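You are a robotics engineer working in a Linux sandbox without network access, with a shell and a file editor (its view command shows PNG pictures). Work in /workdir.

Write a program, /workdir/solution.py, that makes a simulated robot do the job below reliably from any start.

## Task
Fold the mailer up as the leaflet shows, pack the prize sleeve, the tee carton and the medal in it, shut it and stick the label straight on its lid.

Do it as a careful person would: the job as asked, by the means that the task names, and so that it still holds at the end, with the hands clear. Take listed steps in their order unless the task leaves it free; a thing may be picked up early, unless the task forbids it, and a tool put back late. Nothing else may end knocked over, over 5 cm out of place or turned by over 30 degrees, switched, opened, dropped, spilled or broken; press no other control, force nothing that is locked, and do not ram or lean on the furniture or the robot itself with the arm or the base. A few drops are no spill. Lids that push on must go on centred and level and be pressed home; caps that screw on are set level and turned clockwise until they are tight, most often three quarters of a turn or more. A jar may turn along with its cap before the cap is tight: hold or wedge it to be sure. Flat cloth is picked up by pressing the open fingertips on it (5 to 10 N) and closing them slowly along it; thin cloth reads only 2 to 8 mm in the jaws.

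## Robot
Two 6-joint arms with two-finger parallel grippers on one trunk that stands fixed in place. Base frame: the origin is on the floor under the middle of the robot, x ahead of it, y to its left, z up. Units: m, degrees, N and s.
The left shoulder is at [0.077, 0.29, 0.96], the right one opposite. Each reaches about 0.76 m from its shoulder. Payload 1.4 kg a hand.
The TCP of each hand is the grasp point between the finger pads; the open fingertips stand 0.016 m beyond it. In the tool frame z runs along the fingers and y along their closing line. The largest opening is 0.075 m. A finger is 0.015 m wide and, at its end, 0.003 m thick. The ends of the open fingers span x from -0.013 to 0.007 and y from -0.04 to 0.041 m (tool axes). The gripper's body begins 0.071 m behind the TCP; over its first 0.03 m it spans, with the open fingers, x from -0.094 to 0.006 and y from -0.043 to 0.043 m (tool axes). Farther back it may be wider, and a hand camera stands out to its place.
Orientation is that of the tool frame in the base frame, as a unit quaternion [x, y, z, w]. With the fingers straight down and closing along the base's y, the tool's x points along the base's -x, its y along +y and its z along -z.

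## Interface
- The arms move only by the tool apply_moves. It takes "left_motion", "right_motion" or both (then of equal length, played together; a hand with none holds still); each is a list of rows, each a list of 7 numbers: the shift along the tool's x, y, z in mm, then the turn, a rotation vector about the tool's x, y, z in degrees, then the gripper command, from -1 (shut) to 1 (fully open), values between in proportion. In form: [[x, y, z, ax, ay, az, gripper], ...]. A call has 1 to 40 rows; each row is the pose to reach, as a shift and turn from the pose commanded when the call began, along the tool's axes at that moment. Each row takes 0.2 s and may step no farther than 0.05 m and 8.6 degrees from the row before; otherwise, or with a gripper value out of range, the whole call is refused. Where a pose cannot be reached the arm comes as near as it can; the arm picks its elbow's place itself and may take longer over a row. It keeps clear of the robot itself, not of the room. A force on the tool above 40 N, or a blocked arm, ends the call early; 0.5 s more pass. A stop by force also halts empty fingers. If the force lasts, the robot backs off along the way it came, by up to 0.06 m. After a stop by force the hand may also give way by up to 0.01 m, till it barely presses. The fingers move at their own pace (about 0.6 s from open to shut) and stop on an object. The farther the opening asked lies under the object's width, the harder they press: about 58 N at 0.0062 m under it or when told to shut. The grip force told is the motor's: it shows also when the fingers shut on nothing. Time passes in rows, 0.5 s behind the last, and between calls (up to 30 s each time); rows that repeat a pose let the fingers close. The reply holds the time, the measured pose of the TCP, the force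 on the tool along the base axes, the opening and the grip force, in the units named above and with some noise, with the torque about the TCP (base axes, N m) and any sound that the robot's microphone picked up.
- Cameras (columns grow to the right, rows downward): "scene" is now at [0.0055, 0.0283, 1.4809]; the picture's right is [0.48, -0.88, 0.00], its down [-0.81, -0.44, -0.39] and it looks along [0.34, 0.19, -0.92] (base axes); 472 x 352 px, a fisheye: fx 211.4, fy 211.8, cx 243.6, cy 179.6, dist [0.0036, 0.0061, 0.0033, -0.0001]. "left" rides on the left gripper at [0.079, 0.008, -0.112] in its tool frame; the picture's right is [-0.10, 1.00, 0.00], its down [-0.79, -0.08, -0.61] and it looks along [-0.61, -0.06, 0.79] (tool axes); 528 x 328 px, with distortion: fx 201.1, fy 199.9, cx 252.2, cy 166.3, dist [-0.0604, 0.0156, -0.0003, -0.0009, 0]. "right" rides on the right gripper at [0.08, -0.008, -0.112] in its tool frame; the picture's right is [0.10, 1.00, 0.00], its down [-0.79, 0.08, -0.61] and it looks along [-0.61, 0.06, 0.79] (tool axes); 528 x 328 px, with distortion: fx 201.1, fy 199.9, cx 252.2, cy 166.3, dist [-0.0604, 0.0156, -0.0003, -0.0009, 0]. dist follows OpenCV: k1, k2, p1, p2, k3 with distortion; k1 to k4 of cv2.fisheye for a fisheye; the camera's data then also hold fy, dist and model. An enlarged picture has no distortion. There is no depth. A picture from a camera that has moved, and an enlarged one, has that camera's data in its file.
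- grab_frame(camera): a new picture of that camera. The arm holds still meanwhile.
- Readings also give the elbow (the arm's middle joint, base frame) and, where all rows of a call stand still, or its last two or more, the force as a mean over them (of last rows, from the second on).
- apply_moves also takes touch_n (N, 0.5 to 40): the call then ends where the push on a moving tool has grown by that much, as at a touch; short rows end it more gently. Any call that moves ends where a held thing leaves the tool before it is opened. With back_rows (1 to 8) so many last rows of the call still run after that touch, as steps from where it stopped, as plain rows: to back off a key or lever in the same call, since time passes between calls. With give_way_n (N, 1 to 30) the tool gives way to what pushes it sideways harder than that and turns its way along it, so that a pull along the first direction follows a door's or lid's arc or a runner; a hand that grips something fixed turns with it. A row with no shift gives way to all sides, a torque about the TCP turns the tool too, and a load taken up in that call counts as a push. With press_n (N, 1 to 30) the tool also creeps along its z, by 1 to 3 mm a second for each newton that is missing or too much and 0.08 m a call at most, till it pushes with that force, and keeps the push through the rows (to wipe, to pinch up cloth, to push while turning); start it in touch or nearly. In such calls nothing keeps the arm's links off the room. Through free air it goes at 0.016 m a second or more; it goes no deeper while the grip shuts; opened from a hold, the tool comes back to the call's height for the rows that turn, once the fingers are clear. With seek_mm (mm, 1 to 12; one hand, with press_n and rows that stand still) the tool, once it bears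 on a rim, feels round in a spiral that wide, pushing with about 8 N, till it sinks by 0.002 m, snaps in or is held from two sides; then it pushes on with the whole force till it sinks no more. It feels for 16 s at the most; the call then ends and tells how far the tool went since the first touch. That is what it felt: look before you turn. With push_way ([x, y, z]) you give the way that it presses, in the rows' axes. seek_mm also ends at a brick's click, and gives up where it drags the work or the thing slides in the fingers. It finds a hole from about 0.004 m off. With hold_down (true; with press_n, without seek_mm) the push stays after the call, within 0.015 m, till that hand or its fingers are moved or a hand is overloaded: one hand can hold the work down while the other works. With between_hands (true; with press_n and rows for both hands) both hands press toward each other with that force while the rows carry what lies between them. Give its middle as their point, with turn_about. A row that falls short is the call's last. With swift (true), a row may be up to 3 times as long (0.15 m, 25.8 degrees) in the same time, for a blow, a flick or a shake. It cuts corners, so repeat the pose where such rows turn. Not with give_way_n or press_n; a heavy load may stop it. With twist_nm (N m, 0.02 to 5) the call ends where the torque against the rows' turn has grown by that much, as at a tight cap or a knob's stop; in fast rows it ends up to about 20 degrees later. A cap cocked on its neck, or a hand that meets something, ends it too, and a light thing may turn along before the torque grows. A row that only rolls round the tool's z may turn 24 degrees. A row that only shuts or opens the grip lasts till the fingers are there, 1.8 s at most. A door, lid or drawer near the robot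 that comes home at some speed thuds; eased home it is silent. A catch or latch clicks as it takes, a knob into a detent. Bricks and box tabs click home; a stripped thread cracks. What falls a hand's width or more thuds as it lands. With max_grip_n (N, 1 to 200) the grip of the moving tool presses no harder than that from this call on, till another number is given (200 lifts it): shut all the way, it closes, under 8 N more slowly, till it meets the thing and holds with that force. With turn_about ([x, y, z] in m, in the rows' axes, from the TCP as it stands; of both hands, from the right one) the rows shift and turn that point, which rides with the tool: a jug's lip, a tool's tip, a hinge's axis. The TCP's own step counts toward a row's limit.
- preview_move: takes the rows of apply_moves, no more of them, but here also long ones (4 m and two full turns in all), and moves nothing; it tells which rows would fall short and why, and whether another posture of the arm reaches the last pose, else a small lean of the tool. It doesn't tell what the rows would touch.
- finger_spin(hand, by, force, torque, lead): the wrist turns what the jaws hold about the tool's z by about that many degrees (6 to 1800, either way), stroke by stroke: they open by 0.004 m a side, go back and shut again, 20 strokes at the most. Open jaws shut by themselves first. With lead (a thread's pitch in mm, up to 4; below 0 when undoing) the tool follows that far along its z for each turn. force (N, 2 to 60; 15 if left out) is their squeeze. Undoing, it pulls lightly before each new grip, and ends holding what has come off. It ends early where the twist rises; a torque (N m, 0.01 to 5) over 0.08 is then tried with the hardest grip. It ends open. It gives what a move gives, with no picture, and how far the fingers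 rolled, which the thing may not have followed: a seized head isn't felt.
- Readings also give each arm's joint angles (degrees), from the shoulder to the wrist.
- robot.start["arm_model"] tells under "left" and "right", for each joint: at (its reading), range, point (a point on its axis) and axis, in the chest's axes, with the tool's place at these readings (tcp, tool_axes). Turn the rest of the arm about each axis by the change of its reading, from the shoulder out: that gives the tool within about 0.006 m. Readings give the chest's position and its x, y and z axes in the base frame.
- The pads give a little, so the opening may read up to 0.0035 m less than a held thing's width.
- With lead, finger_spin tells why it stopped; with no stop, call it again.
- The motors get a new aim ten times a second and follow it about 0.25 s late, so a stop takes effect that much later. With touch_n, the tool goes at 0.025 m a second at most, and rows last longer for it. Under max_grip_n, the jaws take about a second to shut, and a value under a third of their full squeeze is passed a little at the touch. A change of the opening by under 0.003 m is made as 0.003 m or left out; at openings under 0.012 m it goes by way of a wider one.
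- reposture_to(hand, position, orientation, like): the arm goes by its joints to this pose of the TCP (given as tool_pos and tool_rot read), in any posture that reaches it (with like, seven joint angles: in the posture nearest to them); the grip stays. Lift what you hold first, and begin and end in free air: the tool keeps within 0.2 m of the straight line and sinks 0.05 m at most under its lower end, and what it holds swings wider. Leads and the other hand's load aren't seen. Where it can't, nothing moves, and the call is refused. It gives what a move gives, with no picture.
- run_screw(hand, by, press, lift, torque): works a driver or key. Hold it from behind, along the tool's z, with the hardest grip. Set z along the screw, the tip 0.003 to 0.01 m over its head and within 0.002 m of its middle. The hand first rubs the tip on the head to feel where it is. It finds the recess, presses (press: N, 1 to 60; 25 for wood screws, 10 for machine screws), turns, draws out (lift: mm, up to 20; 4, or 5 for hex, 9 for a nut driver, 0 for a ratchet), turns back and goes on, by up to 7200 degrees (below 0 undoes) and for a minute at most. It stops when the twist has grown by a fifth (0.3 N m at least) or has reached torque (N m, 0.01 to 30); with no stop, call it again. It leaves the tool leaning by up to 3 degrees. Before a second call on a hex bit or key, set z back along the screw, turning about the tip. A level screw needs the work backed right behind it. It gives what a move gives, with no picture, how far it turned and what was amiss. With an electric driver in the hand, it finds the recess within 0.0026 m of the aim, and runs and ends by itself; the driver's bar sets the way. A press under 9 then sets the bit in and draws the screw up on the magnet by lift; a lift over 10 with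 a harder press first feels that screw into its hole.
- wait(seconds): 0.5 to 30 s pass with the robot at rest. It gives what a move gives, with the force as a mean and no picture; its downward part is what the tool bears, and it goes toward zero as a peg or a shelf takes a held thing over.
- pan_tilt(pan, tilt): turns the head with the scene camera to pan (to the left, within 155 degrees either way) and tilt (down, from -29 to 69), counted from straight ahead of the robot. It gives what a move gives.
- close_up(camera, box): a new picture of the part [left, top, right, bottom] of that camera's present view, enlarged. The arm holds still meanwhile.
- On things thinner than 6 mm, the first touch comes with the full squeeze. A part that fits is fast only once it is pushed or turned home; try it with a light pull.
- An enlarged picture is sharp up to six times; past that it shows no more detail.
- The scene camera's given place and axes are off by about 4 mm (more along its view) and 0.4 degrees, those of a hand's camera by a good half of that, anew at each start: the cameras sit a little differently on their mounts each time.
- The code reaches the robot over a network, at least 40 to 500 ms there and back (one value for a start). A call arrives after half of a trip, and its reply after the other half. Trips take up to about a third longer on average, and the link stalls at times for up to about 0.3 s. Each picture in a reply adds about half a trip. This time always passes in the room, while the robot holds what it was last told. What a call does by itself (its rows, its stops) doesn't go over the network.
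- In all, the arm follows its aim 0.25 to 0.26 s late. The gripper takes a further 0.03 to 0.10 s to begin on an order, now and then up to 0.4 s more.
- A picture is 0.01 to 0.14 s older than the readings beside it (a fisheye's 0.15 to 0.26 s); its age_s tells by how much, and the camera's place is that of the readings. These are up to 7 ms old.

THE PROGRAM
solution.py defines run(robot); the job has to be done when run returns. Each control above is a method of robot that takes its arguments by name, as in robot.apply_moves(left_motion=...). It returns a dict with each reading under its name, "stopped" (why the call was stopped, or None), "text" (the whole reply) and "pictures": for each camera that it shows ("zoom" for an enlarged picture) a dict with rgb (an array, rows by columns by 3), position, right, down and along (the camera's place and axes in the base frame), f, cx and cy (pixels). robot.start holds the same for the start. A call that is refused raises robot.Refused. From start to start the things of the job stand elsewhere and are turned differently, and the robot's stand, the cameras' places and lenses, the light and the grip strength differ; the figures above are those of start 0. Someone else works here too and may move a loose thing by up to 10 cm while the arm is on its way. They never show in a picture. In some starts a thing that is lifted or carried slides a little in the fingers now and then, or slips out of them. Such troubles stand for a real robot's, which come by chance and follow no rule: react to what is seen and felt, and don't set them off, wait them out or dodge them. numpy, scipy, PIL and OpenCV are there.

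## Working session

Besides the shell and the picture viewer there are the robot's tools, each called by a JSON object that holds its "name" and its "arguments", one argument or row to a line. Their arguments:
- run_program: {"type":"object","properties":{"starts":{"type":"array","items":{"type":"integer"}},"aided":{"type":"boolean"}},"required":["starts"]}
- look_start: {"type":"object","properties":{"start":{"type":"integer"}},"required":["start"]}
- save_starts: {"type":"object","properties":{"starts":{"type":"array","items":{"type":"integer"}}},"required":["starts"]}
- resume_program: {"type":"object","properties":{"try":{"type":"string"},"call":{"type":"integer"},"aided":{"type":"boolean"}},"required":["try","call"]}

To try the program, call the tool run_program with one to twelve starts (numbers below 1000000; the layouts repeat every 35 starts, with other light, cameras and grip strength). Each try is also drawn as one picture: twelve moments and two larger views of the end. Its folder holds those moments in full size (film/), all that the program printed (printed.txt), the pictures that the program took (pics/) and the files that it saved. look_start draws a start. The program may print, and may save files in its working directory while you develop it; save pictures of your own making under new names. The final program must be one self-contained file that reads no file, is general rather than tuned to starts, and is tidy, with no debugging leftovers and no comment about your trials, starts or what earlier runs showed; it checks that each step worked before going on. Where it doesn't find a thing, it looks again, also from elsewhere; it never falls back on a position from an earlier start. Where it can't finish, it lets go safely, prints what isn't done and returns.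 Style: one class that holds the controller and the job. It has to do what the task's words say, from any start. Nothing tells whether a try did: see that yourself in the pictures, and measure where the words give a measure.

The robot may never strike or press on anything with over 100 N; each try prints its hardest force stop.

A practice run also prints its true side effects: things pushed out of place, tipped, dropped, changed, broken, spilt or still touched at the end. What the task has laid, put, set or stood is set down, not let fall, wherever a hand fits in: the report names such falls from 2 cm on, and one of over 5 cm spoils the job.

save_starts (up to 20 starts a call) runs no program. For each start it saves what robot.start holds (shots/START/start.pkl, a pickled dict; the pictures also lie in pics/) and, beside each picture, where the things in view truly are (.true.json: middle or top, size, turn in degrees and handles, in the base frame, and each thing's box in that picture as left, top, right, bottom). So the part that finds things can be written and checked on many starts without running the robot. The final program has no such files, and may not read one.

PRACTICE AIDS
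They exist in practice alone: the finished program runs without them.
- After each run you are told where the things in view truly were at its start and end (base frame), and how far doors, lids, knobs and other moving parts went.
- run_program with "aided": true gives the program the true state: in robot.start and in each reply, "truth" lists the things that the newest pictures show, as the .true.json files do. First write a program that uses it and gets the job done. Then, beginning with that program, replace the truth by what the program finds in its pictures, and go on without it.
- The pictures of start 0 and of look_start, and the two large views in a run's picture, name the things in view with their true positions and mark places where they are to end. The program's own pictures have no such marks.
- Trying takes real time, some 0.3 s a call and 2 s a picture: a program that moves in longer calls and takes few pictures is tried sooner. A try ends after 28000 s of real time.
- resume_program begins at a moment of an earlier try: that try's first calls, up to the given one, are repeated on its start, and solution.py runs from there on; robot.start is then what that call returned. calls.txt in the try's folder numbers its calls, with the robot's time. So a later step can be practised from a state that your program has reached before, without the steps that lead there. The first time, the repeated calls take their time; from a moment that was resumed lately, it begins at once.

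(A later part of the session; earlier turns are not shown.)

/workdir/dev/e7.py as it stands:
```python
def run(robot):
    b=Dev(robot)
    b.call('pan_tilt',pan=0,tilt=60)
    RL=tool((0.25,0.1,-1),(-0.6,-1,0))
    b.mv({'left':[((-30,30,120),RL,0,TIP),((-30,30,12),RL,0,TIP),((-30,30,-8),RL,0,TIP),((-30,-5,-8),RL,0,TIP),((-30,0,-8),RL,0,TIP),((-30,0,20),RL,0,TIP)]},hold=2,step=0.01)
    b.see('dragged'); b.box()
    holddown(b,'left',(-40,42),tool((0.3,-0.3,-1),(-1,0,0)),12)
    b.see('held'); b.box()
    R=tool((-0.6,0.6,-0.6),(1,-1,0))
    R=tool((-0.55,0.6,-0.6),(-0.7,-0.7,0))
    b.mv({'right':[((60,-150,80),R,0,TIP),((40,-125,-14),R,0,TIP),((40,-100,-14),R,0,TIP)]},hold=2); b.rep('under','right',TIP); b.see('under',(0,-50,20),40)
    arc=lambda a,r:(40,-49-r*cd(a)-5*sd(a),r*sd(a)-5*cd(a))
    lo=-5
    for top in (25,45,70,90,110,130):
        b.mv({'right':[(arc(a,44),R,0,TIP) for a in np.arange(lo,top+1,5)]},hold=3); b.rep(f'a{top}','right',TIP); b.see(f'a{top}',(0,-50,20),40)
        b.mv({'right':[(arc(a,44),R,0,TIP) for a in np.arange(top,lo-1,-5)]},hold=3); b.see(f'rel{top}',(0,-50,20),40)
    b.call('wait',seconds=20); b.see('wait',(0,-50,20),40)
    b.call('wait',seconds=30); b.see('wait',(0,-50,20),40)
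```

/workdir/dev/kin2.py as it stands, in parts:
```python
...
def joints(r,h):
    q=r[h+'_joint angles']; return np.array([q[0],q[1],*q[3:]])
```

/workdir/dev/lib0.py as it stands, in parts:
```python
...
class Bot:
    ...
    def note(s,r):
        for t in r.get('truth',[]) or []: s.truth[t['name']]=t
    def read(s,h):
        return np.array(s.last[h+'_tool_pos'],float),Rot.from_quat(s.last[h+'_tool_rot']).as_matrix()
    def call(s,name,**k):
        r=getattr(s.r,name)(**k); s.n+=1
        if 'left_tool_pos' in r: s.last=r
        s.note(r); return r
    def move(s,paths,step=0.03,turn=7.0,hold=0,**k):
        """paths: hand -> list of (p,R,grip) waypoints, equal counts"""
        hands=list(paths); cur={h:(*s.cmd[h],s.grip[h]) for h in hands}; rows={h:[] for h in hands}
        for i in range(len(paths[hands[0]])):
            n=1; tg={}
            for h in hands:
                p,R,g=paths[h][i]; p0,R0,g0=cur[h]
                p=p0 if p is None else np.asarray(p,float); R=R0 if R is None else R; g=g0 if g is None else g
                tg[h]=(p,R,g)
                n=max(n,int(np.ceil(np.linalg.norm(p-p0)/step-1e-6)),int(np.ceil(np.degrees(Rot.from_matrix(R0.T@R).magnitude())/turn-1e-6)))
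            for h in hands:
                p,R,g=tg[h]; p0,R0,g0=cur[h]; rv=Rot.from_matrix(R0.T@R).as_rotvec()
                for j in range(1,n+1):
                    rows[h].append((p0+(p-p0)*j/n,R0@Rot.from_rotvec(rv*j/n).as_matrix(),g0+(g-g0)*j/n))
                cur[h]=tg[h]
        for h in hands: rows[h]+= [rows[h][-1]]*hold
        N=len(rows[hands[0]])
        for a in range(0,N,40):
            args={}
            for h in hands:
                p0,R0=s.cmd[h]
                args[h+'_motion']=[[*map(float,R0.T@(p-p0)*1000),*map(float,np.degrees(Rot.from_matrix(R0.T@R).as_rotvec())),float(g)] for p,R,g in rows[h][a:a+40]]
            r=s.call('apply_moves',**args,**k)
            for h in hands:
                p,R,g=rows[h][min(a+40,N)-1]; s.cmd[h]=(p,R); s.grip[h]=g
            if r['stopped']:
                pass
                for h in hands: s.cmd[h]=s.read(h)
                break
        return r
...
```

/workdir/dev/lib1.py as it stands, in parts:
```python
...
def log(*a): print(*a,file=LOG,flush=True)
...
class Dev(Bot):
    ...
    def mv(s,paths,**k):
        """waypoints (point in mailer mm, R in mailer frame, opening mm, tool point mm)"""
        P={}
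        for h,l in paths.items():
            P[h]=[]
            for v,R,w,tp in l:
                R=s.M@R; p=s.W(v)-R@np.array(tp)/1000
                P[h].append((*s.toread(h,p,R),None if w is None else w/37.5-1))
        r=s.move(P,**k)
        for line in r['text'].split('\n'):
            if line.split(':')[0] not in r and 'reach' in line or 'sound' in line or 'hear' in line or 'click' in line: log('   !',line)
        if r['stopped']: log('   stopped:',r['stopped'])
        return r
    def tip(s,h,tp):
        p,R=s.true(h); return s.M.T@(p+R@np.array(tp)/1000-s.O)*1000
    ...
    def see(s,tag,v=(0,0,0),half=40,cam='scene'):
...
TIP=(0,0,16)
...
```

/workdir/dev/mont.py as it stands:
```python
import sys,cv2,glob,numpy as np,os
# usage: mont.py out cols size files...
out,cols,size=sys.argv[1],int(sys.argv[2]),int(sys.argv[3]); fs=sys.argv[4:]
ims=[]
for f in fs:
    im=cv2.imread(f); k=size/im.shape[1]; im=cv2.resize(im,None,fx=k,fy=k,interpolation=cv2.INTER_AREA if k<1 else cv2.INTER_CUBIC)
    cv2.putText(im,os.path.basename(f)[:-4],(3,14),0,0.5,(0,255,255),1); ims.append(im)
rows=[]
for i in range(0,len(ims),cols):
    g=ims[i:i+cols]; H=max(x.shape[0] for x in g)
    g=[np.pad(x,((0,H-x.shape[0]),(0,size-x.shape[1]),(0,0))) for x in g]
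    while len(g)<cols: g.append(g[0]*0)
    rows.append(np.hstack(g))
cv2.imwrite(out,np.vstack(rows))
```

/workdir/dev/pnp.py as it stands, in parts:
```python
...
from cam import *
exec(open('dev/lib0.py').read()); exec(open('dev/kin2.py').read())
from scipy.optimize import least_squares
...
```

View /workdir/t.png

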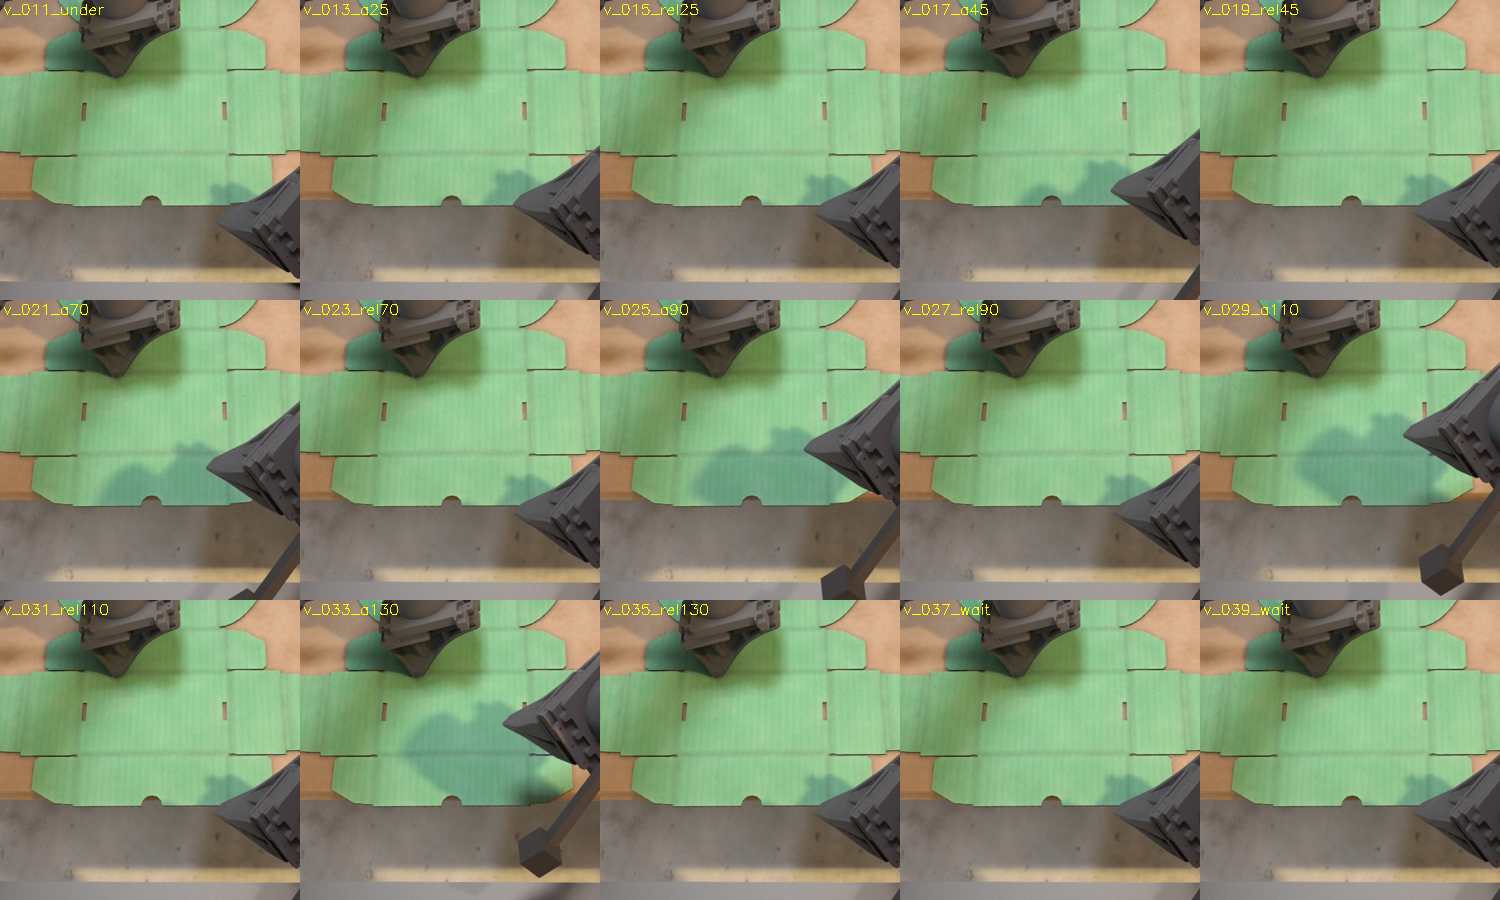

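```bash
cd /workdir; python3 - <<'E'
s=open('dev/lib0.py').read()
s=s.replace("""        s.note(r); return r""","""        s.note(r)
        for line in r['text'].split('\\n'):
            k=line.split(':')[0]
            if name in('apply_moves','wait') and not (k.startswith(('time_s','left_','right_','chest','head pan')) or 'joints allow' in k or k.startswith('truth')): log('   !',line[:230])
        return r""")
s=s.replace("if r['stopped']:","if r['stopped'] or 'out of reach' in r['text'] or 'short by' in r['text']:")
open('dev/lib0.py','w').write(s)
s=open('dev/lib1.py').read()
a=s.index("        for line in r['text']"); b=s.index("        return r\n    def tip")
open('dev/lib1.py','w').write(s[:a]+s[b:])
s=open('dev/e7.py').read()
s=s.replace("    b.mv({'right':[((60,-150,80)","    b.mv({'right':[((130,-60,180),R,0,TIP)]}); log(joints(b.last,'right'))\n    b.mv({'right':[((60,-150,80)")
s=s.replace("b.see('under',(0,-50,20),40)","b.see('under',(0,-50,20),40); log(joints(b.last,'right'))\n    if b.tip('right',TIP)[2]>0: return")
open('dev/e7.py','w').write(s)
E
dev/mk e7
```

```text
(no output)
```

{"name": "run_program", "arguments": {
  "starts": [12],
  "aided": true
}}

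```text
start 12: the program ran to its end; ended at 30 s after 12 calls; force stops 0; side effects: pz box is still touched; picture: runs/013_start12/film.png
truly, at the start (base frame, m): mailer middle [0.384, 0.056, 0.741], turned -91.0 degrees; prize sleeve middle [0.609, 0.286, 0.761], turned -170.0 degrees; mailer inside top [0.388, 0.056, 0.743], turned -91.0 degrees; tee carton middle [0.455, 0.383, 0.749], turned 111.0 degrees; medal middle [0.355, -0.209, 0.749], turned -172.0 degrees; label middle [0.602, -0.17, 0.804], turned -97.0 degrees; mailer right front ear middle [0.307, -0.044, 0.741], turned to -0.0 degrees (shut 90.0, open 0.0); mailer right outer wall middle [0.383, -0.056, 0.741], turned to -0.0 degrees (shut 90.0, open 0.0); mailer right wall top middle [0.383, -0.088, 0.741], turned to -0.0 degrees (shut 90.0, open 0.0); mailer front wall middle [0.307, 0.057, 0.741], turned to 0.0 degrees (shut 90.0, open 0.0); mailer right inner wall middle [0.382, -0.119, 0.741], turned to -0.0 degrees (shut 90.0, open 0.0); mailer right back ear middle [0.459, -0.046, 0.741], turned to 0.0 degrees (shut 90.0, open 0.0); mailer left front ear middle [0.309, 0.158, 0.741], turned to -0.0 degrees (shut 90.0, open 0.0); mailer back wall middle [0.462, 0.055, 0.741], turned to -0.0 degrees (shut 90.0, open 0.0); mailer left outer wall middle [0.385, 0.168, 0.741], turned to -0.0 degrees (shut 90.0, open 0.0); mailer right lid wing middle [0.537, -0.038, 0.741], turned to 0.0 degrees (shut 90.0, open 0.0)
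truly, at the end (base frame, m): mailer middle [0.371, 0.053, 0.742], turned -89.0 degrees; prize sleeve middle [0.609, 0.286, 0.761], turned -170.0 degrees; mailer inside top [0.375, 0.053, 0.743], turned -89.0 degrees; tee carton middle [0.455, 0.383, 0.749], turned 111.0 degrees; medal middle [0.355, -0.209, 0.749], turned -172.0 degrees; label middle [0.602, -0.17, 0.804], turned -97.0 degrees; mailer back wall middle [0.449, 0.053, 0.742], turned to 0.0 degrees (shut 90.0, open 0.0); mailer left back ear middle [0.446, 0.155, 0.742], turned to 0.0 degrees (shut 90.0, open 0.0); mailer left outer wall middle [0.37, 0.165, 0.742], turned to 0.0 degrees (shut 90.0, open 0.0); mailer left wall top middle [0.37, 0.197, 0.742], turned to -0.0 degrees (shut 90.0, open 0.0); mailer lid middle [0.525, 0.054, 0.742], turned to -0.0 degrees (shut 90.0, open 0.0); mailer left lid wing middle [0.524, 0.147, 0.742], turned to 0.0 degrees (shut 90.0, open 0.0); mailer right front ear middle [0.296, -0.049, 0.742], turned to 0.0 degrees (shut 90.0, open 0.0); mailer front wall middle [0.294, 0.052, 0.742], turned to 0.0 degrees (shut 90.0, open 0.0); mailer left front ear middle [0.294, 0.153, 0.742], turned to 0.0 degrees (shut 90.0, open 0.0); mailer left inner wall middle [0.369, 0.227, 0.742], turned to -0.0 degrees (shut 90.0, open 0.0)
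truly, parts that move: mailer right front ear turns from 90 (shut) to 0 (open) degrees: -0 at the start, -0 to -0 on the way, 0 at the end; mailer right outer wall turns from 90 (shut) to 0 (open) degrees: -0 at the start, -0 to -0 on the way, 0 at the end; mailer right wall top turns from 90 (shut) to 0 (open) degrees: -0 at the start, -0 to -0 on the way, -0 at the end; mailer front wall turns from 90 (shut) to 0 (open) degrees: 0 at the start, 0 to 0 on the way, 0 at the end; mailer right inner wall turns from 90 (shut) to 0 (open) degrees: -0 at the start, -0 to -0 on the way, -0 at the end; mailer right back ear turns from 90 (shut) to 0 (open) degrees: 0 at the start, 0 to 0 on the way, 0 at the end; mailer left front ear turns from 90 (shut) to 0 (open) degrees: -0 at the start, -0 to -0 on the way, 0 at the end; mailer back wall turns from 90 (shut) to 0 (open) degrees: -0 at the start, -0 to -0 on the way, 0 at the end
```

```bash
cd /workdir; d=$(ls -d runs/* | tail -1); sed -E 's/ [A-Za-z]+=-?0//g' $d/log.txt; python3 dev/mont.py t.png 5 300 $(ls $d/v_* | tail -n +3)
```

```text
[5] see dragged (array([  3.2, -12.9,   2. ]), -89.0, 0)
[8] press left tip [-38.8  43.4  -0.7] F [-1.3 -1.4  6.9] w 0.0 lag [ 1.2  1.3 -0.7]
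[9] see held (array([0., 0., 2.]), -89.0, 0)
[ 27.3 -19.1 154.2  -7.   78.3  78.9]
   ! right hand out of reach, approached as far as the arm can: row 6 (row 6: the arm would meet the robot's body; short by 0.021 m and 0.0 degrees)
[11] under right tip [  69.  -137.4   94. ] F [-0.5  0.1  2. ] w 0.0 lag [0. 0. 0.]
[12] see under (array([0., 0., 2.]), -89.0, 0)
[ 56.5   1.9 170.2 -45.3 101.4  97.4]
```

```bash
cd /workdir; ls; ls dev runs; cat dev/lib0.py; cat dev/kin2.py
```

```text
dev
ov0.png
ov12.png
ov24.png
pics
runs
shots
solution.py
start0
survey.py
t.png
t2.png
dev:
cal12.py
cam.py
e1.py
e2.py
e3.py
e4.py
e5.py
e6.py
e7.py
fitarm.py
fitarm2.py
fitarm3.py
fitarm4.py
kin.py
kin2.py
lib0.py
lib1.py
mk
mkcal.py
mont.py
o1.py
pnp.py
pnp12.pkl
pnp14.pkl
pnp18.pkl
t_kin.py

runs:
002_start1
004_start1
005_start12
006_start12
007_start12
007_start14
007_start18
008_start12
009_start12
010_start12
011_start12
012_start12
013_start12
import numpy as np, pickle, cv2
from scipy.spatial.transform import Rotation as Rot

def rot(axis,deg):
    a=np.asarray({'x':(1,0,0),'y':(0,1,0),'z':(0,0,1)}.get(axis,axis) if isinstance(axis,str) else axis,float)
    return Rot.from_rotvec(a/np.linalg.norm(a)*np.radians(deg)).as_matrix()
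DOWN=np.diag([-1.,1,-1])

class Bot:
    def __init__(s,robot):
        s.r=robot; s.last=robot.start; s.n=0
        s.cmd={h:s.read(h) for h in('left','right')}
        s.grip={h:float(np.clip(s.last[h+'_width']/0.075*2-1,-1,1)) for h in('left','right')}
        s.truth={}; s.note(robot.start)
    def note(s,r):
        for t in r.get('truth',[]) or []: s.truth[t['name']]=t
    def read(s,h):
        return np.array(s.last[h+'_tool_pos'],float),Rot.from_quat(s.last[h+'_tool_rot']).as_matrix()
    def call(s,name,**k):
        r=getattr(s.r,name)(**k); s.n+=1
        if 'left_tool_pos' in r: s.last=r
        s.note(r)
        for line in r['text'].split('\n'):
            k=line.split(':')[0]
            if name in('apply_moves','wait') and not (k.startswith(('time_s','left_','right_','chest','head pan')) or 'joints allow' in k or k.startswith('truth')): log('   !',line[:230])
        return r
    def move(s,paths,step=0.03,turn=7.0,hold=0,**k):
        """paths: hand -> list of (p,R,grip) waypoints, equal counts"""
        hands=list(paths); cur={h:(*s.cmd[h],s.grip[h]) for h in hands}; rows={h:[] for h in hands}
        for i in range(len(paths[hands[0]])):
            n=1; tg={}
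            for h in hands:
                p,R,g=paths[h][i]; p0,R0,g0=cur[h]
                p=p0 if p is None else np.asarray(p,float); R=R0 if R is None else R; g=g0 if g is None else g
                tg[h]=(p,R,g)
                n=max(n,int(np.ceil(np.linalg.norm(p-p0)/step-1e-6)),int(np.ceil(np.degrees(Rot.from_matrix(R0.T@R).magnitude())/turn-1e-6)))
            for h in hands:
                p,R,g=tg[h]; p0,R0,g0=cur[h]; rv=Rot.from_matrix(R0.T@R).as_rotvec()
                for j in range(1,n+1):
                    rows[h].append((p0+(p-p0)*j/n,R0@Rot.from_rotvec(rv*j/n).as_matrix(),g0+(g-g0)*j/n))
                cur[h]=tg[h]
        for h in hands: rows[h]+= [rows[h][-1]]*hold
        N=len(rows[hands[0]])
        for a in range(0,N,40):
            args={}
            for h in hands:
                p0,R0=s.cmd[h]
                args[h+'_motion']=[[*map(float,R0.T@(p-p0)*1000),*map(float,np.degrees(Rot.from_matrix(R0.T@R).as_rotvec())),float(g)] for p,R,g in rows[h][a:a+40]]
            r=s.call('apply_moves',**args,**k)
            for h in hands:
                p,R,g=rows[h][min(a+40,N)-1]; s.cmd[h]=(p,R); s.grip[h]=g
            if r['stopped'] or 'out of reach' in r['text'] or 'short by' in r['text']:
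                pass
                for h in hands: s.cmd[h]=s.read(h)
                break
        return r
    def go(s,h,p=None,R=None,g=None,**k): return s.move({h:[(p,R,g)]},**k)
    def pix(s,cam,P):
        d=np.asarray(P)-cam['position']; v=np.array([d@cam['right'],d@cam['down'],d@cam['along']])
        if cam.get('model')=='fisheye':
            r=np.hypot(v[0],v[1]); th=np.arctan2(r,v[2]); k=cam['dist']; t=th*(1+k[0]*th**2+k[1]*th**4+k[2]*th**6+k[3]*th**8)
            return np.array([cam['cx']+cam['f']*t*v[0]/r,cam['cy']+cam['fy']*t*v[1]/r])
        x,y=v[0]/v[2],v[1]/v[2]
        if 'dist' in cam:
            k=cam['dist']; r2=x*x+y*y; f=1+k[0]*r2+k[1]*r2*r2; x,y=x*f,y*f
        return np.array([cam['cx']+cam['f']*x,cam['cy']+cam.get('fy',cam['f'])*y])
    def frame(s,c):
        r=s.call('grab_frame',camera=c); return r['pictures'][c]
    def zoom(s,c,cam,P,half):
        u=s.pix(cam,P)
        H,W=cam['rgb'].shape[:2]
        u=np.clip(u,half,[W-half,H-half])
        r=s.call('close_up',camera=c,box=[int(u[0]-half),int(u[1]-half),int(u[0]+half),int(u[1]+half)])
        return r['pictures']['zoom']
QMIN=np.array([-148,-88,2,-88,2,-118.]); QMAX=np.array([173,118,175,88,178,118.])
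def chain(h):
    s=1 if h=='left' else -1
    P=np.array([[.06,.3*s,.96],[.08,.3*s,.96],[.08,.3*s,1.224],[.325,.3*s,1.284],[.399,.3*s,1.284],[.399,.3*s,1.284]])
    A=np.array([[0,0,-s],[0,1,0],[0,1,0],[0,1,0],[0,0,s],[-s,0,0.]])
    return P,A,np.array([.5653,.3*s,1.24]),np.array([[0,0,1.],[0,1,0],[-1,0,0]])
Q0=np.array([0,0,90,0,90,0.])
def fk(h,q,full=False):
    P,A,t,T=chain(h); R=np.eye(3); o=np.zeros(3); Ps=[];As=[]
    for i in range(6):
        Ps.append(R@P[i]+o); As.append(R@A[i])
        Ri=Rot.from_rotvec(A[i]*np.radians(q[i]-Q0[i])).as_matrix()
        o=o+R@(P[i]-Ri@P[i]); R=R@Ri
    if full: return R@t+o,R@T,np.array(Ps),np.array(As)
    return R@t+o,R@T
def ik(h,p,R):
    s=1 if h=='left' else -1
    W=np.asarray(p)-0.044*R[:,0]-0.1663*R[:,2]-[.06,.3*s,.96]
    a=np.arctan2(W[1],W[0]); Rz=rot('z',np.degrees(a)); L=Rz.T@R; z=L[:,2]
    yaw=np.arcsin(np.clip(z[1],-1,1)); pitch=np.arctan2(-z[2],z[0])
    u=np.hypot(W[0],W[1])-0.02-0.074*np.cos(pitch); v=W[2]+0.074*np.sin(pitch)
    l1,l2=0.264,np.hypot(.245,.06); d=np.hypot(u,v); c=(d*d-l1*l1-l2*l2)/(2*l1*l2)
    if abs(c)>1: return None
    e=np.arccos(c); q2=np.arctan2(u,v)-np.arctan2(l2*np.sin(e),l1+l2*np.cos(e)); q4=e+np.arctan2(.06,.245)
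    q5=pitch-q2-(q4-np.pi/2)
    M=(rot('y',np.degrees(pitch))@rot('z',np.degrees(yaw))).T@L
    roll=np.arctan2(M[2,1],M[1,1])
    q=np.degrees([-s*a,q2,q4,q5,np.pi/2+s*yaw,-s*roll]); q[3]=(q[3]+180)%360-180
    return q
def margin(h,p,R):
    q=ik(h,p,R)
    if q is None: return -99
    m=np.minimum(q-QMIN,QMAX-q); m[2]=min(m[2],(q[2]-20))
    return m.min()
def joints(r,h):
    q=r[h+'_joint angles']; return np.array([q[0],q[1],*q[3:]])
```

```bash
cd /workdir; cat dev/cal12.py; cat dev/lib1.py; cat dev/mk; cat dev/e7.py
```

```text
def gtorque(h,q):
    p,R,Ps,As=fk(h,q,True)
    com=[None,(Ps[1]+Ps[2])/2,(Ps[2]+Ps[3])/2,(Ps[3]+Ps[4])/2,Ps[4]+R[:,2]*0.01,Ps[4]+R[:,2]*0.07]; m=[0,1.2,0.9,0.45,0.4,0.7]
    t=np.zeros(6)
    for i in range(6):
        for j in range(max(i,1),6): t[i]+=As[i]@np.cross(com[j]-Ps[i],[0,0,-9.81*m[j]])
    return t
def basis(h,q,names):
    p,R,Ps,As=fk(h,q,True); J=np.vstack([np.cross(As,p-Ps).T,As.T]); cols=[];pri=[]
    if 'off' in names:
        cols+=list(J.T); pri+=[np.radians(2)]*6
    if 'sag' in names:
        t=gtorque(h,q)
        for i,sg in zip((1,2,3,4),(.001,.002,.02,.02)): cols.append(J[:,i]*t[i]); pri.append(sg)
    if 'play' in names:
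        t=gtorque(h,q)
        for i in (3,4): cols.append(J[:,i]*np.tanh(t[i]/0.05)); pri.append(0.005)
    if 'base' in names:
        for a in np.eye(3): cols.append(np.r_[a,0,0,0]); pri.append(.003)
        for a in np.eye(3)[:2]: cols.append(np.r_[np.cross(a,p-Ps[1]),a]); pri.append(.005)
    if 'len' in names:
        for i in (1,2): d=Ps[i+1]-Ps[i]; cols.append(np.r_[d/np.linalg.norm(d),0,0,0]); pri.append(.002)
    if 'gain' in names:
        for i in range(6): cols.append(J[:,i]*np.radians(q[i]-[30,40,80,50,80,0][i])); pri.append(.01)
    if 'cam' in names:
        cp=p+R@[.08,0,-.112]
        for a in R.T: cols.append(np.r_[a,0,0,0]); pri.append(.003)
        for a in R.T: cols.append(np.r_[np.cross(a,p-cp),a]); pri.append(.005)
    return np.array(cols).T,np.array(pri)
WCAL={'left': [0.01134133806787936, 0.01076245052563916, -0.007935061008142813, -0.021468285724781266, 0.012410802683368872, 0.01908278670516701, -5.351554908353691e-05, 0.0024117804218543202, 0.0004128598138133607, 0.010737683652652577, -0.0017182363103674279, 0.0032809403456624305, -0.0020916734212379317, -0.006200102409983441, -0.0065969335388803545], 'right': [-0.02225533236565147, -0.01318823912588013, -0.002605963891810048, 0.002102257757205479, -0.04693547569382868, -0.020698257731085447, 0.0013330909927283894, 0.002397015615513514, 0.011599141194399247, 0.020345425849677523, -0.002979156575106571, 0.0013310076505784981, -0.0037887923631813574, -0.0014137366113667962, -0.020006121204754767]}
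np.set_printoptions(precision=1,suppress=True,linewidth=200)
LOG=open('log.txt','w')
def log(*a): print(*a,file=LOG,flush=True)
SHORT={'front wall':'F','back wall':'B','lid':'L','tuck flap':'T'}
for sd in('left','right'):
    for k,v in {'outer wall':'o','wall top':'t','inner wall':'i','front ear':'fe','back ear':'be','lid wing':'w'}.items(): SHORT[sd+' '+k]=sd[0].upper()+v
class Dev(Bot):
    def __init__(s,robot):
        super().__init__(robot); s.cam=None
        s.O=np.array([.384,.056,.74]); s.M=rot('z',-91); s.box()
    def box(s):
        m=s.truth.get('mailer')
        if m: s.O=np.array([*m['centre'][:2],.74]); s.M=rot('z',m['yaw'])
    def err(s,h,q): return basis(h,q,['off','sag','base'])[0]@np.array(WCAL[h])
    def toread(s,h,p,R):
        p2,R2=p,R
        for _ in range(2):
            q=ik(h,p2,R2)
            if q is None: raise Exception(f'no ik {h} {p}')
            e=s.err(h,q); p2=p-e[:3]; R2=Rot.from_rotvec(-e[3:]).as_matrix()@R
        if margin(h,p2,R2)<1: log('LIMIT',h,ik(h,p2,R2))
        return p2,R2
    def true(s,h):
        p,R=s.read(h); e=s.err(h,joints(s.last,h)); return p+e[:3],Rot.from_rotvec(e[3:]).as_matrix()@R
    def W(s,v): return s.O+s.M@np.array(v,float)/1000
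    def mv(s,paths,**k):
        """waypoints (point in mailer mm, R in mailer frame, opening mm, tool point mm)"""
        P={}
        for h,l in paths.items():
            P[h]=[]
            for v,R,w,tp in l:
                R=s.M@R; p=s.W(v)-R@np.array(tp)/1000
                P[h].append((*s.toread(h,p,R),None if w is None else w/37.5-1))
        r=s.move(P,**k)
        return r
    def tip(s,h,tp):
        p,R=s.true(h); return s.M.T@(p+R@np.array(tp)/1000-s.O)*1000
    def rep(s,tag,h,tp):
        r=s.last; log(f'[{s.n}] {tag}',h,'tip',s.tip(h,tp),'F',s.M.T@np.array(r.get(h+'_mean force',r[h+'_ft_force'])),'w',round(r[h+'_width']*1000,1),'lag',s.M.T@(s.read(h)[0]-s.cmd[h][0])*1000)
    def see(s,tag,v=(0,0,0),half=40,cam='scene'):
        if cam=='scene':
            if s.cam is None: s.cam=s.frame('scene')
            c=s.zoom('scene',s.cam,s.W(v),half)
        else: c=s.frame(cam)
        T={t['name']:t for t in s.last.get('truth',[])}
        cv2.imwrite(f'v_{s.n:03d}_{tag}.png',c['rgb'][:,:,::-1])
        m=T.get('mailer'); 
        log(f'[{s.n}] see {tag}',None if m is None else (s.M.T@(np.array(m['centre'])-s.O)*1000,m['yaw'],m['tilt']),' '.join(f"{SHORT[n[7:]]}={t['now']:.0f}" for n,t in T.items() if n[7:] in SHORT))
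def tool(z,x):
    z=np.array(z,float); z/=np.linalg.norm(z); x=np.array(x,float); x-=z*(x@z); x/=np.linalg.norm(x); return np.c_[x,np.cross(z,x),z]
def sd(a): return np.sin(np.radians(a))
def cd(a): return np.cos(np.radians(a))
TIP=(0,0,16)
def holddown(b,h,v,R,f=20):
    b.mv({h:[((v[0],v[1],120),R,0,TIP),((v[0],v[1],12),R,0,TIP)]},hold=2)
    b.mv({h:[((v[0],v[1],0),R,0,TIP)]},hold=1,step=0.005)
    r=b.call('apply_moves',**{h+'_motion':[[0,0,0,0,0,0,-1]]*8},press_n=f,push_way=list(map(float,b.cmd[h][1].T@[0,0,-1])),hold_down=True); b.rep('press',h,TIP)
#!/bin/bash
cd /workdir; cat dev/lib0.py dev/kin2.py dev/cal12.py dev/lib1.py dev/$1.py > solution.py
def run(robot):
    b=Dev(robot)
    b.call('pan_tilt',pan=0,tilt=60)
    RL=tool((0.25,0.1,-1),(-0.6,-1,0))
    b.mv({'left':[((-30,30,120),RL,0,TIP),((-30,30,12),RL,0,TIP),((-30,30,-8),RL,0,TIP),((-30,-5,-8),RL,0,TIP),((-30,0,-8),RL,0,TIP),((-30,0,20),RL,0,TIP)]},hold=2,step=0.01)
    b.see('dragged'); b.box()
    holddown(b,'left',(-40,42),tool((0.3,-0.3,-1),(-1,0,0)),12)
    b.see('held'); b.box()
    R=tool((-0.6,0.6,-0.6),(1,-1,0))
    R=tool((-0.55,0.6,-0.6),(-0.7,-0.7,0))
    b.mv({'right':[((130,-60,180),R,0,TIP)]}); log(joints(b.last,'right'))
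    b.mv({'right':[((60,-150,80),R,0,TIP),((40,-125,-14),R,0,TIP),((40,-100,-14),R,0,TIP)]},hold=2); b.rep('under','right',TIP); b.see('under',(0,-50,20),40); log(joints(b.last,'right'))
    if b.tip('right',TIP)[2]>0: return
    arc=lambda a,r:(40,-49-r*cd(a)-5*sd(a),r*sd(a)-5*cd(a))
    lo=-5
    for top in (25,45,70,90,110,130):
        b.mv({'right':[(arc(a,44),R,0,TIP) for a in np.arange(lo,top+1,5)]},hold=3); b.rep(f'a{top}','right',TIP); b.see(f'a{top}',(0,-50,20),40)
        b.mv({'right':[(arc(a,44),R,0,TIP) for a in np.arange(top,lo-1,-5)]},hold=3); b.see(f'rel{top}',(0,-50,20),40)
    b.call('wait',seconds=20); b.see('wait',(0,-50,20),40)
    b.call('wait',seconds=30); b.see('wait',(0,-50,20),40)
```

```bash
cd /workdir; ls runs/013_start12 runs/013_start12/pics runs/005_start12/pics; cat runs/013_start12/log.txt; cat dev/pnp.py; cat dev/cam.py
```

```text
runs/005_start12/pics:
000_left.json
000_left.png
000_right.json
000_right.png
000_scene.json
000_scene.png
004_scene.json
004_scene.png
005_zoom.json
005_zoom.png
006_zoom.json
006_zoom.png
007_zoom.json
007_zoom.png
008_zoom.json
008_zoom.png
009_zoom.json
009_zoom.png
010_zoom.json
010_zoom.png
013_right.json
013_right.png
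014_scene.json
014_scene.png
015_zoom.json
015_zoom.png
016_left.json
016_left.png
017_zoom.json
017_zoom.png
019_right.json
019_right.png

runs/013_start12:
calls.txt
film
film.png
log.txt
pics
printed.txt
solution.py
v_005_dragged.png
v_009_held.png
v_012_under.png

runs/013_start12/pics:
000_left.json
000_left.png
000_right.json
000_right.png
000_scene.json
000_scene.png
006_scene.json
006_scene.png
007_zoom.json
007_zoom.png
012_zoom.json
012_zoom.png
016_zoom.json
016_zoom.png
[5] see dragged (array([  3.2, -12.9,   2. ]), -89.0, 0) Lo=-0 B=0 Lbe=0 F=0 Lt=0 Lfe=0 Li=0 L=-0 Lw=0 Ro=0
[8] press left tip [-38.8  43.4  -0.7] F [-1.3 -1.4  6.9] w 0.0 lag [ 1.2  1.3 -0.7]
[9] see held (array([0., 0., 2.]), -89.0, 0) B=0 Lbe=0 Lo=0 Lt=0 L=-0 Lw=0 F=0 Lfe=0 Li=-0 Rbe=0 Ro=0
[ 27.3 -19.1 154.2  -7.   78.3  78.9]
   ! right hand out of reach, approached as far as the arm can: row 6 (row 6: the arm would meet the robot's body; short by 0.021 m and 0.0 degrees)
[11] under right tip [  69.  -137.4   94. ] F [-0.5  0.1  2. ] w 0.0 lag [0. 0. 0.]
[12] see under (array([0., 0., 2.]), -89.0, 0) B=0 Lbe=0 Lo=0 Lt=-0 L=-0 Lw=0 Rfe=0 F=0 Lfe=0 Li=-0 Rbe=0
[ 56.5   1.9 170.2 -45.3 101.4  97.4]
import sys; sys.path.insert(0,'dev')
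from cam import *
exec(open('dev/lib0.py').read()); exec(open('dev/kin2.py').read())
from scipy.optimize import least_squares
HALF=[(10.5,-106),(80,-106),(80,-104),(99.5,-102.5),(124,-88),(124,-55.5),None,(126,-50.3),(140.3,-50.3),(140.3,-46.3),(201,-43.3),(201,-10),None,(201,10),(201,43.3),(140.3,46.3),(140.3,50.3),(126,50.3),None,(124,55.5),(124,88),(99.5,102.5),(88,103.4),None,(90,115),(103,126),(119,148),(119,177),(72,194),(72,200.6),(66.5,200.6),(66.5,228),(64.5,238),(59.5,245),(52,250),(43,251.5),(0,251.5)]
def outline(st=5.):
    P=[];N=[]
    for a,b in zip(HALF,HALF[1:]):
        if a is None or b is None: continue
        a,b=np.array(a),np.array(b); L=np.linalg.norm(b-a)
        if L<8: continue
        t=(b-a)/L; n=max(1,int(round((L-4)/st)))
        for u in (np.arange(n)+.5)/n*(L-4)+2:
            for s in (1,-1): P.append((a+t*u)*[s,1]); N.append(np.array([t[1],-t[0]])*[s,1])
    return np.c_[np.array(P)/1000,np.zeros(len(P))],np.c_[N,np.zeros(len(P))]
OP,ON=outline()
def green(rgb):
    f=cv2.GaussianBlur(rgb.astype(np.float32),(0,0),0.6); return (f[...,1]-f[...,0])/(f[...,1]+f[...,0]+8)
def samp(im,u): return cv2.remap(im,u[...,0].astype(np.float32),u[...,1].astype(np.float32),cv2.INTER_LINEAR,borderValue=np.nan)
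def moved(c,x):
    c=dict(c); R=Rot.from_rotvec(x[:3]).as_matrix()
    for k in('right','down','along'): c[k]=R@c[k]
    c['position']=c['position']+x[3:6]; return c
def edges(c,G,P,N,rng):
    u=proj(c,P); n=proj(c,P+N*1e-3)-u; T=np.cross([0,0,1],N); t=proj(c,P+T*1e-3)-u; t/=np.linalg.norm(t,axis=1,keepdims=True)
    n-=t*(n*t).sum(1,keepdims=True); n/=np.linalg.norm(n,axis=1,keepdims=True)
    o=np.arange(-rng-4,rng+4.01,0.5); S=samp(G,u[:,None]+n[:,None]*o[None,:,None])
    ins=(S[:,:-16]+S[:,2:-14]+S[:,4:-12])/3; out=(S[:,12:-4]+S[:,14:-2]+S[:,16:])/3
    d=S[:,6:-10]-S[:,10:-6]; d=np.where((ins>0.04)&(out<-0.045),d,0); d=np.nan_to_num(d)
    oo=o[8:-8]; k=np.argmax(d*np.exp(-0.5*(oo/(rng))**2),1); i=np.arange(len(P)); ok=(d[i,k]>0.05)&((P-c['position'])@c['along']>0.02)
    w=np.where(np.abs(oo[None]-oo[k][:,None])<=1.6,np.maximum(d-0.4*d[i,k][:,None],0),0); off=(w*oo).sum(1)/(w.sum(1)+1e-9)
    return ok,u+n*off[:,None],n
def pnp(c,P,N):
    G=green(c['rgb']); x=np.zeros(6)
    best=-1
    for a in np.arange(-8,8.1,1):
      for b in np.arange(-8,8.1,1):
        for r in (-5,-2.5,0,2.5,5):
            y=np.r_[np.radians(a*c['right']+b*c['down']+r*c['along']),0,0,0]; cc=moved(c,y)
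            ii=samp(G,proj(cc,P-N*0.006)[None])[0]; oo=samp(G,proj(cc,P+N*0.006)[None])[0]
            sc=((ii>0.04)&(oo<-0.045)).sum()
            if sc>best: best,x=sc,y
    for rng in (10,6,4,3,2,2):
        ok,q,n=edges(moved(c,x),G,P,N,rng)
        f=lambda y:np.r_[((proj(moved(c,y),P[ok])-q[ok])*n[ok]).sum(1),y[3:]/0.03]
        r=least_squares(f,x,loss='cauchy',f_scale=max(0.4,rng/5)); x=r.x
    res=r.fun[:-3]
    return x,ok,q,n,res
if __name__=='__main__':
  np.set_printoptions(precision=2,suppress=True,linewidth=200)
  for s in (12,14,18):
    log,T=pickle.load(open(f'runs/007_start{s}/calib.pkl','rb')); m=T['mailer']; R=rot('z',m['yaw']); O=np.array([*m['centre'][:2],0.7427])
    P=OP@R.T+O; N=ON@R.T; out=[]; ims=[]
    for h,c,r,cmd in log:
        x,ok,q,n,res=pnp(c,P,N); out.append((h,c,r,cmd,x,ok,q,n))
        if h!='scene':
            p=np.array(r[h+'_tool_pos']); Rr=Rot.from_quat(r[h+'_tool_rot']).as_matrix(); dR=Rot.from_rotvec(x[:3]).as_matrix()
            pt=c['position']+x[3:]+dR@(p-c['position'])
            if s==12: print(h,ok.sum(),f'{np.median(abs(res)):.2f}','rot(tool)',np.degrees(Rr.T@x[:3]),'tcp err',(pt-p)*1000,'lag',(p-cmd[0])*1000)
        else: print(h,ok.sum(),np.median(abs(res)),np.degrees(x[:3]),x[3:]*1000)
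        im=c['rgb'][:,:,::-1].copy()
        for u,k in zip(proj(moved(c,x),P),ok):
            if abs(u).max()<1e4: cv2.circle(im,(int(u[0]+.5),int(u[1]+.5)),1,(0,0,255) if k else (255,0,0),-1)
        ims.append(im)
    pickle.dump((out,T),open(f'dev/pnp{s}.pkl','wb'))
    if s==12: cv2.imwrite('t.png',np.vstack([np.hstack(ims[i:i+3]) for i in (1,4,17)]))
import numpy as np, json, cv2
def load(f):
    c=json.load(open(f[:-4]+'.json')); c={k:(np.array(v) if isinstance(v,list) else v) for k,v in c.items()}
    c['rgb']=cv2.imread(f)[:,:,::-1].copy(); return c
def proj(c,P):
    d=np.asarray(P)-c['position']; x,y,z=d@c['right'],d@c['down'],d@c['along']
    if c.get('model')=='fisheye':
        r=np.hypot(x,y)+1e-12; th=np.arctan2(r,z); k=c['dist']; t=th*(1+k[0]*th**2+k[1]*th**4+k[2]*th**6+k[3]*th**8); x,y=t*x/r,t*y/r
    else:
        x,y=x/z,y/z
        if 'dist' in c:
            k=c['dist']; r2=x*x+y*y; f=1+k[0]*r2+k[1]*r2*r2
            x,y=x*f+2*k[2]*x*y+k[3]*(r2+2*x*x),y*f+k[2]*(r2+2*y*y)+2*k[3]*x*y
    return np.stack([c['cx']+c['f']*x,c['cy']+c.get('fy',c['f'])*y],-1)
def ortho(c,O,ex,ey,xr,yr,res):
    xs=np.arange(xr[0],xr[1],res); ys=np.arange(yr[1],yr[0],-res)
    X,Y=np.meshgrid(xs,ys); P=O+X[...,None]*ex/1000+Y[...,None]*ey/1000
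    u=proj(c,P).astype(np.float32)
    return cv2.remap(c['rgb'],u[...,0],u[...,1],cv2.INTER_CUBIC)
def grid(im,xr,yr,res,st=10):
    im=im.copy(); ov=im.copy()
    for x in range(int(np.ceil(xr[0]/st))*st,int(xr[1]),st):
        u=int(round((x-xr[0])/res)); cv2.line(ov,(u,0),(u,im.shape[0]),(255,255,255) if x%50 else (255,0,0),1)
    for y in range(int(np.ceil(yr[0]/st))*st,int(yr[1]),st):
        v=int(round((yr[1]-y)/res)); cv2.line(ov,(0,v),(im.shape[1],v),(255,255,255) if y%50 else (255,0,0),1)
    im=cv2.addWeighted(im,0.75,ov,0.25,0)
    for x in range(int(np.ceil(xr[0]/st))*st,int(xr[1]),st*2): cv2.putText(im,str(x),(int((x-xr[0])/res)-8,12),0,0.38,(255,255,0),1)
    for y in range(int(np.ceil(yr[0]/st))*st,int(yr[1]),st*2): cv2.putText(im,str(y),(0,int((yr[1]-y)/res)+4),0,0.38,(255,255,0),1)
    return im
```

View /workdir/start0/pics/000_scene.png

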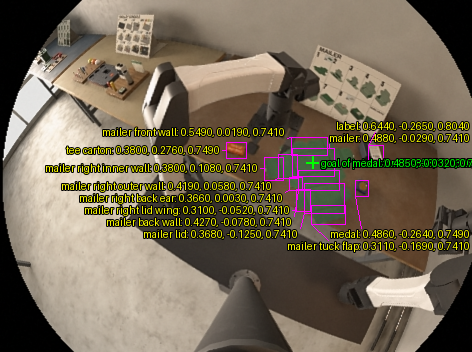

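```bash
cd /workdir; cat dev/mont.py; python3 dev/mont.py t.png 3 500 runs/005_start12/pics/00[5-9]_zoom.png runs/005_start12/pics/010_zoom.png; python3 dev/mont.py t2.png 2 600 runs/006_start12/pics/{011,014,017,020}_zoom.png; ls runs/004_start1/pics pics
```

```text
import sys,cv2,glob,numpy as np,os
# usage: mont.py out cols size files...
out,cols,size=sys.argv[1],int(sys.argv[2]),int(sys.argv[3]); fs=sys.argv[4:]
ims=[]
for f in fs:
    im=cv2.imread(f); k=size/im.shape[1]; im=cv2.resize(im,None,fx=k,fy=k,interpolation=cv2.INTER_AREA if k<1 else cv2.INTER_CUBIC)
    cv2.putText(im,os.path.basename(f)[:-4],(3,14),0,0.5,(0,255,255),1); ims.append(im)
rows=[]
for i in range(0,len(ims),cols):
    g=ims[i:i+cols]; H=max(x.shape[0] for x in g)
    g=[np.pad(x,((0,H-x.shape[0]),(0,size-x.shape[1]),(0,0))) for x in g]
    while len(g)<cols: g.append(g[0]*0)
    rows.append(np.hstack(g))
cv2.imwrite(out,np.vstack(rows))
pics:

runs/004_start1/pics:
000_left.json
000_left.png
000_right.json
000_right.png
000_scene.json
000_scene.png
002_scene.json
002_scene.png
003_zoom.json
003_zoom.png
004_zoom.json
004_zoom.png
005_zoom.json
005_zoom.png
006_zoom.json
006_zoom.png
007_zoom.json
007_zoom.png
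008_zoom.json
008_zoom.png
009_zoom.json
009_zoom.png
010_zoom.json
010_zoom.png
```

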